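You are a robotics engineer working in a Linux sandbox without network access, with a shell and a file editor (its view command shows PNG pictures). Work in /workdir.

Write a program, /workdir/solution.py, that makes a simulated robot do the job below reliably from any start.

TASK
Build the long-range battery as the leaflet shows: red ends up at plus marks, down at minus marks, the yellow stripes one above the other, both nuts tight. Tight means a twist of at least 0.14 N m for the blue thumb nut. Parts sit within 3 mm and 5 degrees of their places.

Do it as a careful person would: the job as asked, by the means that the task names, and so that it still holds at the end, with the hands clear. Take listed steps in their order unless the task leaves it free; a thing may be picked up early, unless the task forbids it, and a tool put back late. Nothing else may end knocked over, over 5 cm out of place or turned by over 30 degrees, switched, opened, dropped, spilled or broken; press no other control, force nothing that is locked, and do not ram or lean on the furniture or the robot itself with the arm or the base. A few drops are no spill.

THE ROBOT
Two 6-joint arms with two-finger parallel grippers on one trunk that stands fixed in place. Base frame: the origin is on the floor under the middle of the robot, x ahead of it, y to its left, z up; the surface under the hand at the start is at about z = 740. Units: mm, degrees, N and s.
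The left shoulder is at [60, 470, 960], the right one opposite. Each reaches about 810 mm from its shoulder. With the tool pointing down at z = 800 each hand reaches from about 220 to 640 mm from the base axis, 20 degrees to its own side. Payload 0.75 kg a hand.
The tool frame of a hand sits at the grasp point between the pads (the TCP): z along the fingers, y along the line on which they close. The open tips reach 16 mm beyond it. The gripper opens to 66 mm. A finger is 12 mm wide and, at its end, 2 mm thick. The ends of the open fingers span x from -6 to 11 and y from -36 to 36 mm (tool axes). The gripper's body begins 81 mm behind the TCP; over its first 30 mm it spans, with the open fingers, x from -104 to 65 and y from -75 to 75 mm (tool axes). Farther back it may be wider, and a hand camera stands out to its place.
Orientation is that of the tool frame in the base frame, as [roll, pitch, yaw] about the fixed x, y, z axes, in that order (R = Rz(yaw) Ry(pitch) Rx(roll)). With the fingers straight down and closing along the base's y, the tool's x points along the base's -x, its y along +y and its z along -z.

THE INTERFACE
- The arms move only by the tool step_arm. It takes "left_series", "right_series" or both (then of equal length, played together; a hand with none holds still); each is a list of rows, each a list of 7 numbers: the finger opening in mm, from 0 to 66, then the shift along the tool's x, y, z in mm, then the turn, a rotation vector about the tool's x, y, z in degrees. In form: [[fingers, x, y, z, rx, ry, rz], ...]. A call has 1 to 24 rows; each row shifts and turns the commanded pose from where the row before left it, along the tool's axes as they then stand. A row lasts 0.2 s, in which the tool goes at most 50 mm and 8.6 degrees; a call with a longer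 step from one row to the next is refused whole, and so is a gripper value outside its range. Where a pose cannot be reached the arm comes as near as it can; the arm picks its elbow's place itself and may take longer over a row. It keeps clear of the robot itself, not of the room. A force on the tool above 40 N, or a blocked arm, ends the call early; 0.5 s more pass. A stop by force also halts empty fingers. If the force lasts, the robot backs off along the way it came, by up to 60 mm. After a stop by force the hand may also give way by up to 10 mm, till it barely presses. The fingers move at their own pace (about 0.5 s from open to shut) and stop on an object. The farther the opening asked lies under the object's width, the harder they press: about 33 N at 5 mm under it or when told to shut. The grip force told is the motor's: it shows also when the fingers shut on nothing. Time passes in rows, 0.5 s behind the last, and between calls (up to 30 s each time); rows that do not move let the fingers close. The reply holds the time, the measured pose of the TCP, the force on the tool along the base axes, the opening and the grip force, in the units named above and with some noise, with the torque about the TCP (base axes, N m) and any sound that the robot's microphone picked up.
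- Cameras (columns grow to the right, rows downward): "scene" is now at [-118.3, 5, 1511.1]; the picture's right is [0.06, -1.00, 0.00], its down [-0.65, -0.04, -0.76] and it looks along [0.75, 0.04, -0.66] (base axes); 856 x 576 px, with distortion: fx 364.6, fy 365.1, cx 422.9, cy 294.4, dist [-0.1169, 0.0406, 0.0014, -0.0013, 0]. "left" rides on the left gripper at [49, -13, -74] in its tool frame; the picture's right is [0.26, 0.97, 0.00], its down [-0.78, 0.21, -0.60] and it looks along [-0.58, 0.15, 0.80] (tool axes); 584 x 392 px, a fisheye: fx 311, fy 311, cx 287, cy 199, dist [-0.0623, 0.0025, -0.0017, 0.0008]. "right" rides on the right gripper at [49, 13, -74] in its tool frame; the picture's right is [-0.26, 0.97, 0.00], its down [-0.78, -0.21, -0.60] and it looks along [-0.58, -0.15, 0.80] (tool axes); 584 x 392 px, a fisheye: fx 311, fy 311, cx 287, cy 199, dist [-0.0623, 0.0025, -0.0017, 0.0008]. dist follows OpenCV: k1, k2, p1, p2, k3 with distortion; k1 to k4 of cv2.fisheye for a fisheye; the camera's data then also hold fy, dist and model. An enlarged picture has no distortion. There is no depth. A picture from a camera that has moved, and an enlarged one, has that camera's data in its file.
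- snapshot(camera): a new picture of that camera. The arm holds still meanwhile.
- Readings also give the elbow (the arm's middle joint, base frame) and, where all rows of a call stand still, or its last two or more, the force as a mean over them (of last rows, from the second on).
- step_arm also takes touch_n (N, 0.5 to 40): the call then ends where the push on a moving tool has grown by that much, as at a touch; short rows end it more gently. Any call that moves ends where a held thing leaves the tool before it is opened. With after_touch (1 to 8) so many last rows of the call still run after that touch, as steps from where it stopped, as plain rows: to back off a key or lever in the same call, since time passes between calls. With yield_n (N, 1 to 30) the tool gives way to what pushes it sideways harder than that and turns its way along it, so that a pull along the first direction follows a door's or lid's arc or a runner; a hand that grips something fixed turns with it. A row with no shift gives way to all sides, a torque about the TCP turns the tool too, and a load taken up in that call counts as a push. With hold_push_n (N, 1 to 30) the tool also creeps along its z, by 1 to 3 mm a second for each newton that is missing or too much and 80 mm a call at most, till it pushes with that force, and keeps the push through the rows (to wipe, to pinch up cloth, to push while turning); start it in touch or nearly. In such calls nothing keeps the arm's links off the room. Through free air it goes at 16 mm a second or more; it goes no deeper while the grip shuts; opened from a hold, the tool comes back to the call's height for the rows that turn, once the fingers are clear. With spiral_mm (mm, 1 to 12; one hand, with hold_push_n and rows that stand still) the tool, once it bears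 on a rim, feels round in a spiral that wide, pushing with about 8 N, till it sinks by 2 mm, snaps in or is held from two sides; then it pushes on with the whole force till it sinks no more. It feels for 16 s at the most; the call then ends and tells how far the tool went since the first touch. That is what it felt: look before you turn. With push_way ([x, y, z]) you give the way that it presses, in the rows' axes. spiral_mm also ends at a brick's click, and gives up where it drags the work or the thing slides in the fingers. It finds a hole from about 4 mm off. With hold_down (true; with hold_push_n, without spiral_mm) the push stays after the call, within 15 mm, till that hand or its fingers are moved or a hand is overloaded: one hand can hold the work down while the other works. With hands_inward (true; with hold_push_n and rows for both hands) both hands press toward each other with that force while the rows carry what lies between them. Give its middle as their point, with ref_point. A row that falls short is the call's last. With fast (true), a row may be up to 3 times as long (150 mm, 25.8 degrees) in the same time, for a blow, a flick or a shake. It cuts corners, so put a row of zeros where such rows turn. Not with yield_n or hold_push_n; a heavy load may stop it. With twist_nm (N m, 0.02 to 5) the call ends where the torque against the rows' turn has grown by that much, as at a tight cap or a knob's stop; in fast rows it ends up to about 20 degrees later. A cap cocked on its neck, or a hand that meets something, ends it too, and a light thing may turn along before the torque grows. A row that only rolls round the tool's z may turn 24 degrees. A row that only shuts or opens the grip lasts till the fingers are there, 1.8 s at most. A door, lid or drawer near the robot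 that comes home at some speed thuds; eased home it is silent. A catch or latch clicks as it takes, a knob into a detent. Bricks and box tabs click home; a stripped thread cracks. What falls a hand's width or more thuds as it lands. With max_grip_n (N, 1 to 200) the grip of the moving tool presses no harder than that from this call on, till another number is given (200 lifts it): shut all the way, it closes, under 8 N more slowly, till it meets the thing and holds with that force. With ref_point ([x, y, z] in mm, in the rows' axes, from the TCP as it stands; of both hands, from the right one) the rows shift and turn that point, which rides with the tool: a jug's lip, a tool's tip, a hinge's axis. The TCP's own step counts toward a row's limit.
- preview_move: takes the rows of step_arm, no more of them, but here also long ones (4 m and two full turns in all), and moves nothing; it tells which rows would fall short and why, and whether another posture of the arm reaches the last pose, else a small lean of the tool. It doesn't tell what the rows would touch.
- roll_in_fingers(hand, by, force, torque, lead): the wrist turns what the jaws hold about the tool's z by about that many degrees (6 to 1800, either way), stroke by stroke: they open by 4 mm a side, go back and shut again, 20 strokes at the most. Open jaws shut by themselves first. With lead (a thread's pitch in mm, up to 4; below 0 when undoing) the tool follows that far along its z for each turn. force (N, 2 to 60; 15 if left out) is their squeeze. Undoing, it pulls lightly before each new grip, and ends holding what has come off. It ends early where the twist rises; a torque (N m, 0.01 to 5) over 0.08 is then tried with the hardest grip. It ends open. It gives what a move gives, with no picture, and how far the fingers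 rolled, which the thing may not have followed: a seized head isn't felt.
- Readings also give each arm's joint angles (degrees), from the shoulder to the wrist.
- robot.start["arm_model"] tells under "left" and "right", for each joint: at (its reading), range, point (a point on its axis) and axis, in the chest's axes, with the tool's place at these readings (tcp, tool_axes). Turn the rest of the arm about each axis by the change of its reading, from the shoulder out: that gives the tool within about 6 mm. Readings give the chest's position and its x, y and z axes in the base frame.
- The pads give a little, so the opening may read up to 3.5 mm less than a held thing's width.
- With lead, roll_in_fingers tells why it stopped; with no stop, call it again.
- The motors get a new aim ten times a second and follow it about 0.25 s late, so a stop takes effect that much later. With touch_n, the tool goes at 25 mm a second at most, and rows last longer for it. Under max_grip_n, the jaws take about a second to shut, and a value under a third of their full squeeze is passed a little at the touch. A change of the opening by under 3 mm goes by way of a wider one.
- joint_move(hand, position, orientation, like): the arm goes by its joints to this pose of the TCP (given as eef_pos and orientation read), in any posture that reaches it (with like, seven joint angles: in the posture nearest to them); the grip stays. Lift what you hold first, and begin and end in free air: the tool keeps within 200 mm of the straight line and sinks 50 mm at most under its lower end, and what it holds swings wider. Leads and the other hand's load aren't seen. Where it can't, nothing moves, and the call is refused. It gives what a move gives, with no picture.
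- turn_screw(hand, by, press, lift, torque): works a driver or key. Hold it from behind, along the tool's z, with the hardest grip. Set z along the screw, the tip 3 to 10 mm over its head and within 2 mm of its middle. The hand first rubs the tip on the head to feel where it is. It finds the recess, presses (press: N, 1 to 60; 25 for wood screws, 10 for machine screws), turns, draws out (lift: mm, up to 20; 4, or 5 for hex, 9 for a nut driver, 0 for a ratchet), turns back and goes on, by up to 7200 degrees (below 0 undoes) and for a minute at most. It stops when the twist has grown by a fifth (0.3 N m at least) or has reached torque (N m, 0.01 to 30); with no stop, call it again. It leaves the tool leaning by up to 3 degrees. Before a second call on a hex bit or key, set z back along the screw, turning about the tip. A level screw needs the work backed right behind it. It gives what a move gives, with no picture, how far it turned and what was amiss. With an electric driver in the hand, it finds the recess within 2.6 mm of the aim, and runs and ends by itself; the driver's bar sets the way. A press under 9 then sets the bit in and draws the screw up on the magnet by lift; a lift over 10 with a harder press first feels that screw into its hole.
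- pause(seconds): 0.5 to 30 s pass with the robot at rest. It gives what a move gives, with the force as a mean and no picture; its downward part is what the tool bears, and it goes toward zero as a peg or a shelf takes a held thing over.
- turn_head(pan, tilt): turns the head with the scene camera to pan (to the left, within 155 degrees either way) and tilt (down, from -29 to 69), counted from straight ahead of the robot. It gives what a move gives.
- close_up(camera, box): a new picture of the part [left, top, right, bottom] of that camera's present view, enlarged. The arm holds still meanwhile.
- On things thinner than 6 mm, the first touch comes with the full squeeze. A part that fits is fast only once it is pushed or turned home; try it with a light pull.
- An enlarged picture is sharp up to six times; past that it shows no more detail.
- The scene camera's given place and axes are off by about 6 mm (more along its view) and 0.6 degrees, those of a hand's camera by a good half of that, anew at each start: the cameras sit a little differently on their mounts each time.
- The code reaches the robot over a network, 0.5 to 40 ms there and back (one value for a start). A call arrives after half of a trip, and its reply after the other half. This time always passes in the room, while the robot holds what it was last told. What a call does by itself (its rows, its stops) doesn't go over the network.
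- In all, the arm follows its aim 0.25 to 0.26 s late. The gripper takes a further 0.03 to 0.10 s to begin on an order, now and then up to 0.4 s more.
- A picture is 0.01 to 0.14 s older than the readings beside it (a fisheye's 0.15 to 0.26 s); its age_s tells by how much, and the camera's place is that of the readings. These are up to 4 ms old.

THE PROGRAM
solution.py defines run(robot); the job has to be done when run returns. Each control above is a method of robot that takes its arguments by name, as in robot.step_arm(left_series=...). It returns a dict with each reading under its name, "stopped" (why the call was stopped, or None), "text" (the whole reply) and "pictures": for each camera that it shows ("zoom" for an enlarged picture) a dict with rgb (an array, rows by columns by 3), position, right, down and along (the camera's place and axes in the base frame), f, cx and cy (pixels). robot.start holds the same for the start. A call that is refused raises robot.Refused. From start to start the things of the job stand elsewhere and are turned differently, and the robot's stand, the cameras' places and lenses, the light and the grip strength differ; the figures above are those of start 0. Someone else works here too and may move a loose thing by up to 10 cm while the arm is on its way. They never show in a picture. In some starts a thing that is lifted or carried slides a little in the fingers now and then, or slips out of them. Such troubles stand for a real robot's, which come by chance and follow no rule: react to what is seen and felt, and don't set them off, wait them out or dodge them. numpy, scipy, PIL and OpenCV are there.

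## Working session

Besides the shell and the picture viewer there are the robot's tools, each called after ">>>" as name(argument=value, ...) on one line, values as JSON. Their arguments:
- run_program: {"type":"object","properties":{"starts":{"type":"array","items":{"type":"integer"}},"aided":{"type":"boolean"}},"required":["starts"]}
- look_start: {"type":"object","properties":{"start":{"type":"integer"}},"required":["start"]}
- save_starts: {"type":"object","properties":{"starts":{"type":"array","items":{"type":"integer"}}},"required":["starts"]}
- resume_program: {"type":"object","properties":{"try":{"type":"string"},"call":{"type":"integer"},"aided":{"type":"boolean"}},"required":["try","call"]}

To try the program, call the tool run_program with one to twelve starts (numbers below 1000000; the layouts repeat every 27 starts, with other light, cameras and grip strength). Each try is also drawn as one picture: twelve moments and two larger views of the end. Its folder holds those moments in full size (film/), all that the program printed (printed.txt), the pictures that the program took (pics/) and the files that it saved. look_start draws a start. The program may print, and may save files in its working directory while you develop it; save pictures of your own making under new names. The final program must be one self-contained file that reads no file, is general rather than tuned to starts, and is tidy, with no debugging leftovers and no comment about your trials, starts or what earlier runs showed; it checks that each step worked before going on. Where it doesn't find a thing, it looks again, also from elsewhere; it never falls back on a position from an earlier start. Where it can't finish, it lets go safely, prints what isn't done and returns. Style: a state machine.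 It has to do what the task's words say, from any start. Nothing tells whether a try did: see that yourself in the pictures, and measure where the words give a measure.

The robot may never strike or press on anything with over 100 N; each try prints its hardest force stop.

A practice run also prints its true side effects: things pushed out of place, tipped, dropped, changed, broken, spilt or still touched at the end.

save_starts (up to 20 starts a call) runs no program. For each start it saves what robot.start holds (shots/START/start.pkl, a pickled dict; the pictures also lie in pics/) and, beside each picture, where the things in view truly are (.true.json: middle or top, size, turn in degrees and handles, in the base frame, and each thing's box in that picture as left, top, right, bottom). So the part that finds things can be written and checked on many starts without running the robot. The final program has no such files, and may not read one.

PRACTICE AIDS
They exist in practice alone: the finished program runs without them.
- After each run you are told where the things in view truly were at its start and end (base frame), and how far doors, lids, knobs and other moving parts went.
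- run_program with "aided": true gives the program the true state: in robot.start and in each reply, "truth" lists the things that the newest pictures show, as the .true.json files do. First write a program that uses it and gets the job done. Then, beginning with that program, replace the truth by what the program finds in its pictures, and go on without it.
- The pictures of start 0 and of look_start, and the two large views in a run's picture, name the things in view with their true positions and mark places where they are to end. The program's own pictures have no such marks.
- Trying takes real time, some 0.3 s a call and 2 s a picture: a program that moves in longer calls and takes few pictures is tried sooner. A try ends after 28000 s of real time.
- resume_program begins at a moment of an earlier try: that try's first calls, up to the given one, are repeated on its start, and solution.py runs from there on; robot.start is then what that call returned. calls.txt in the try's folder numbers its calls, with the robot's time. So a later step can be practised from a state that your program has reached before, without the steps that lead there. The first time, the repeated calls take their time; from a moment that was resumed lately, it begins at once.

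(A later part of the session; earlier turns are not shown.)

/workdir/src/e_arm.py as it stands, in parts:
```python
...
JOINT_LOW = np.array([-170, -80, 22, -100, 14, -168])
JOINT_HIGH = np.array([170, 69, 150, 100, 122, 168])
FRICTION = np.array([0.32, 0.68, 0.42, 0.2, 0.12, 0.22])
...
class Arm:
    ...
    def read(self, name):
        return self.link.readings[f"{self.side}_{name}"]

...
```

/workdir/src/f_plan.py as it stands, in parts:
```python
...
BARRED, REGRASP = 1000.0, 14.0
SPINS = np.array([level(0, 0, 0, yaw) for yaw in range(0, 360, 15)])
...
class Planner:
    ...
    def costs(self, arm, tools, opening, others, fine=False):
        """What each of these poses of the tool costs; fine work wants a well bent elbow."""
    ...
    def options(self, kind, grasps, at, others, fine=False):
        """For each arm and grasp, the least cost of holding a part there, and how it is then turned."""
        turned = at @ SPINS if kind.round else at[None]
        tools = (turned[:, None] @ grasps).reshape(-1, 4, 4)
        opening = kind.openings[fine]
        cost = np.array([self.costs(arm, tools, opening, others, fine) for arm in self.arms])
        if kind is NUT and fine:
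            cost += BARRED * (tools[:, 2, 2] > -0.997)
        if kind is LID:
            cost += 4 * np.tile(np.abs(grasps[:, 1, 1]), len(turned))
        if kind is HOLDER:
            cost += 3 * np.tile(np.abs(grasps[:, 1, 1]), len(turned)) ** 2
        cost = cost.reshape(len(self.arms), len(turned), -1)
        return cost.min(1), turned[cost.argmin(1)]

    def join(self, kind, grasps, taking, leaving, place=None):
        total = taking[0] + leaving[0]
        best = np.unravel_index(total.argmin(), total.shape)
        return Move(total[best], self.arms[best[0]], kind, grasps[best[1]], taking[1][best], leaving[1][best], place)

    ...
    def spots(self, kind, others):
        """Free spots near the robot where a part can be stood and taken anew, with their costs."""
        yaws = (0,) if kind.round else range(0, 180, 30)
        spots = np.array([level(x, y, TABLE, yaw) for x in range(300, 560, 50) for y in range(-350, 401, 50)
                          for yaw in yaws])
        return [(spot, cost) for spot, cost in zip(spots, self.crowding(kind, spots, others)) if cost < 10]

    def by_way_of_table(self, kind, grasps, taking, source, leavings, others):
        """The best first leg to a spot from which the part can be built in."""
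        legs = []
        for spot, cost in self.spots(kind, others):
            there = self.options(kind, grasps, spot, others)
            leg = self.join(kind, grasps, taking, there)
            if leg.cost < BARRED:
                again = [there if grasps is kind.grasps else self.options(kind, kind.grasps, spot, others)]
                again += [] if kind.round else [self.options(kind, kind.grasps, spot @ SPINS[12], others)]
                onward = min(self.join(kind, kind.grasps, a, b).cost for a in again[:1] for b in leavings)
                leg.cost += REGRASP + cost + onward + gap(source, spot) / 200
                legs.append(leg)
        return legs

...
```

```bash
cd /workdir && sed -i 's/JOINT_HIGH = np.array(\[170, 69,/JOINT_HIGH = np.array([170, 78,/' src/e_arm.py && python3 - <<'E'
p='src/f_plan.py'; s=open(p).read()
s=s.replace('''        opening = kind.openings[fine]
        cost = np.array([self.costs(arm, tools, opening, others, fine) for arm in self.arms])
        if kind is NUT and fine:
            cost += BARRED * (tools[:, 2, 2] > -0.997)
''','''        on_stud = kind is NUT and fine
        cost = np.array([self.costs(arm, tools, kind.openings[fine], [] if on_stud else others, fine)
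                         for arm in self.arms])
        if on_stud:
            cost += BARRED * (tools[:, 2, 2] > -0.997)
''')
s=s.replace('''                again = [there if grasps is kind.grasps else self.options(kind, kind.grasps, spot, others)]
                again += [] if kind.round else [self.options(kind, kind.grasps, spot @ SPINS[12], others)]
                onward = min(self.join(kind, kind.grasps, a, b).cost for a in again[:1] for b in leavings)
''','''                again = there if grasps is kind.grasps else self.options(kind, kind.grasps, spot, others)
                onward = min(self.join(kind, kind.grasps, again, leaving).cost for leaving in leavings)
''')
s=s.replace("yaws = (0,) if kind.round else range(0, 180, 30)","yaws = (0,) if kind.round else range(0, 360, 30)")
open(p,'w').write(s)
E
python3 t17.py 0 1 2 3 4 5 6 7 8 9 10 11 12 13
```

```text
0 5s+1s holder:l* c87 l36 e42/72 | red-up:l c0 l8 e57/98 | red-up:l c1 l8 e45/100 | red-up:l c2 l15 e47/99 | red-do:l c2 l0 e88/95 | red-do:l c2 l0 e51/90 | red-do:l c2 l8 e50/86 | lid:l c1 l5 e71/93 | nut:r* c26 l36 e68/35 | nut:l c0 l0 e54/82 | nut:l* c25 l43 e41/49 | nut:l c0 l0 e52/99
1 4s+1s holder:l* c79 l22 e43/73 | red-up:l c0 l0 e104/88 | red-up:l c3 l29 e51/59 | red-up:r c4 l29 e76/48 | red-do:l c2 l0 e53/92 | red-do:l c3 l8 e53/89 | red-do:l c8 l22 e37/89 | lid:l c0 l5 e53/86 | nut:r* c25 l36 e38/46 | nut:l c3 l0 e38/88 | nut:r* c22 l29 e75/49 | nut:l c3 l0 e38/72
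2 4s+0s holder:l* c56 l29 e48/54 | red-up:r c0 l0 e87/62 | red-up:l c0 l8 e56/66 | red-up:l c8 l36 e39/71 | red-do:l c1 l0 e56/64 | red-do:r c1 l0 e54/70 | red-do:r c2 l0 e53/54 | lid:l c1 l5 e108/54 | nut:r c2 l0 e40/71 | nut:r* c23 l29 e61/38 | nut:l c3 l0 e37/65
3 5s+0s holder:l* c62 l22 e46/95 | red-up:r c0 l0 e109/54 | red-up:l c0 l0 e92/67 | red-up:l c0 l8 e58/76 | red-do:r c1 l0 e79/62 | red-do:l c1 l0 e61/60 | red-do:r c2 l8 e63/55 | lid:l c11 l35 e33/79 | nut:r c0 l0 e80/64 | nut:r* c24 l29 e56/38 | nut:l c3 l0 e37/75
4 5s+0s holder:l* c48 l22 e47/86 | red-up:l c0 l0 e93/60 | red-up:r c0 l0 e89/55 | red-up:l c0 l0 e52/55 | red-do:r c2 l0 e54/59 | red-do:l c2 l0 e90/67 | red-do:r c4 l22 e53/73 | lid:l c2 l15 e75/69 | nut:r c0 l0 e106/64 | nut:r* c45 l36 e46/46 | nut:l c3 l0 e37/64
5 4s+0s holder:l* c34 l0 e64/60 | red-up:l c0 l0 e117/54 | red-up:l c1 l15 e45/57 | red-up:r c6 l36 e44/59 | red-do:r c2 l8 e64/79 | red-do:r c4 l15 e48/72 | red-do:l c9 l29 e47/63 | lid:l c1 l15 e53/50 | nut:r c0 l0 e56/52 | nut:r c0 l0 e86/81
6 5s+0s holder:l* c36 l8 e47/62 | red-up:l c0 l0 e67/57 | red-up:l c0 l8 e105/52 | red-up:l c0 l8 e82/49 | red-do:r c1 l0 e52/74 | red-do:l c1 l0 e58/49 | red-do:r c3 l0 e59/74 | lid:l c2 l15 e78/53 | nut:r c0 l0 e83/56 | nut:r c0 l0 e49/84
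7 5s+0s holder:l* c28 l0 e86/52 | red-up:l c0 l8 e69/51 | red-up:l c1 l15 e96/53 | red-up:r c5 l29 e40/50 | red-do:l c2 l8 e93/48 | red-do:r c2 l0 e53/72 | red-do:r c3 l8 e50/66 | lid:l c2 l15 e87/48 | nut:r c0 l0 e99/82 | nut:r c1 l0 e46/49
8 3s+0s holder:l* c61 l15 e43/82 | red-up:l c0 l0 e130/62 | red-up:r c0 l0 e46/74 | red-up:l c6 l36 e43/57 | red-do:r c2 l0 e55/67 | red-do:r c2 l8 e49/61 | red-do:l c3 l0 e63/53 | lid:l c2 l5 e126/52 | nut:r c0 l0 e92/78 | nut:r* c22 l36 e44/52 | nut:r c1 l0 e71/46
9 5s+0s holder:l* c46 l15 e46/82 | red-up:l c1 l15 e49/72 | red-up:r c3 l22 e56/80 | red-up:l c5 l29 e76/54 | red-do:r c1 l0 e78/62 | red-do:r c2 l0 e52/63 | red-do:l c2 l0 e66/63 | lid:l c1 l5 e92/54 | nut:r c0 l0 e74/74 | nut:r c7 l0 e50/40
10 5s+0s holder:l* c31 l0 e59/48 | red-up:r c0 l0 e76/70 | red-up:l c0 l8 e76/51 | red-up:l c0 l0 e99/50 | red-do:l c4 l8 e46/50 | red-do:r c5 l15 e47/76 | red-do:r c11 l29 e38/56 | lid:l c2 l15 e49/57 | nut:r c0 l0 e104/69 | nut:r c0 l0 e59/50
11 5s+0s holder:r* c29 l0 e101/59 | red-up:r c0 l0 e103/67 | red-up:l c0 l8 e70/53 | red-up:l c1 l15 e86/56 | red-do:l c2 l0 e79/48 | red-do:l c5 l15 e45/50 | red-do:r c8 l22 e45/77 | lid:l c1 l15 e74/49 | nut:r c0 l0 e70/69 | nut:r c0 l0 e53/58
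12 5s+0s holder:l* c52 l22 e46/87 | red-up:l c0 l0 e49/56 | red-up:r c1 l8 e45/67 | red-up:l c1 l15 e49/77 | red-do:r c1 l0 e87/66 | red-do:l c1 l0 e73/66 | red-do:r c2 l8 e75/74 | lid:l c2 l15 e89/68 | nut:r c0 l0 e57/77 | nut:r c3 l0 e71/44
13 3s+0s holder:r* c42 l8 e52/63 | red-up:l c0 l8 e99/54 | red-up:l c6 l29 e45/50 | red-up:l c12 l43 e34/75 | red-do:l c3 l0 e59/48 | red-do:r c3 l8 e40/74 | red-do:r c5 l15 e45/61 | lid:l c1 l15 e44/53 | nut:r c0 l0 e78/73 | nut:r c0 l0 e108/53
```

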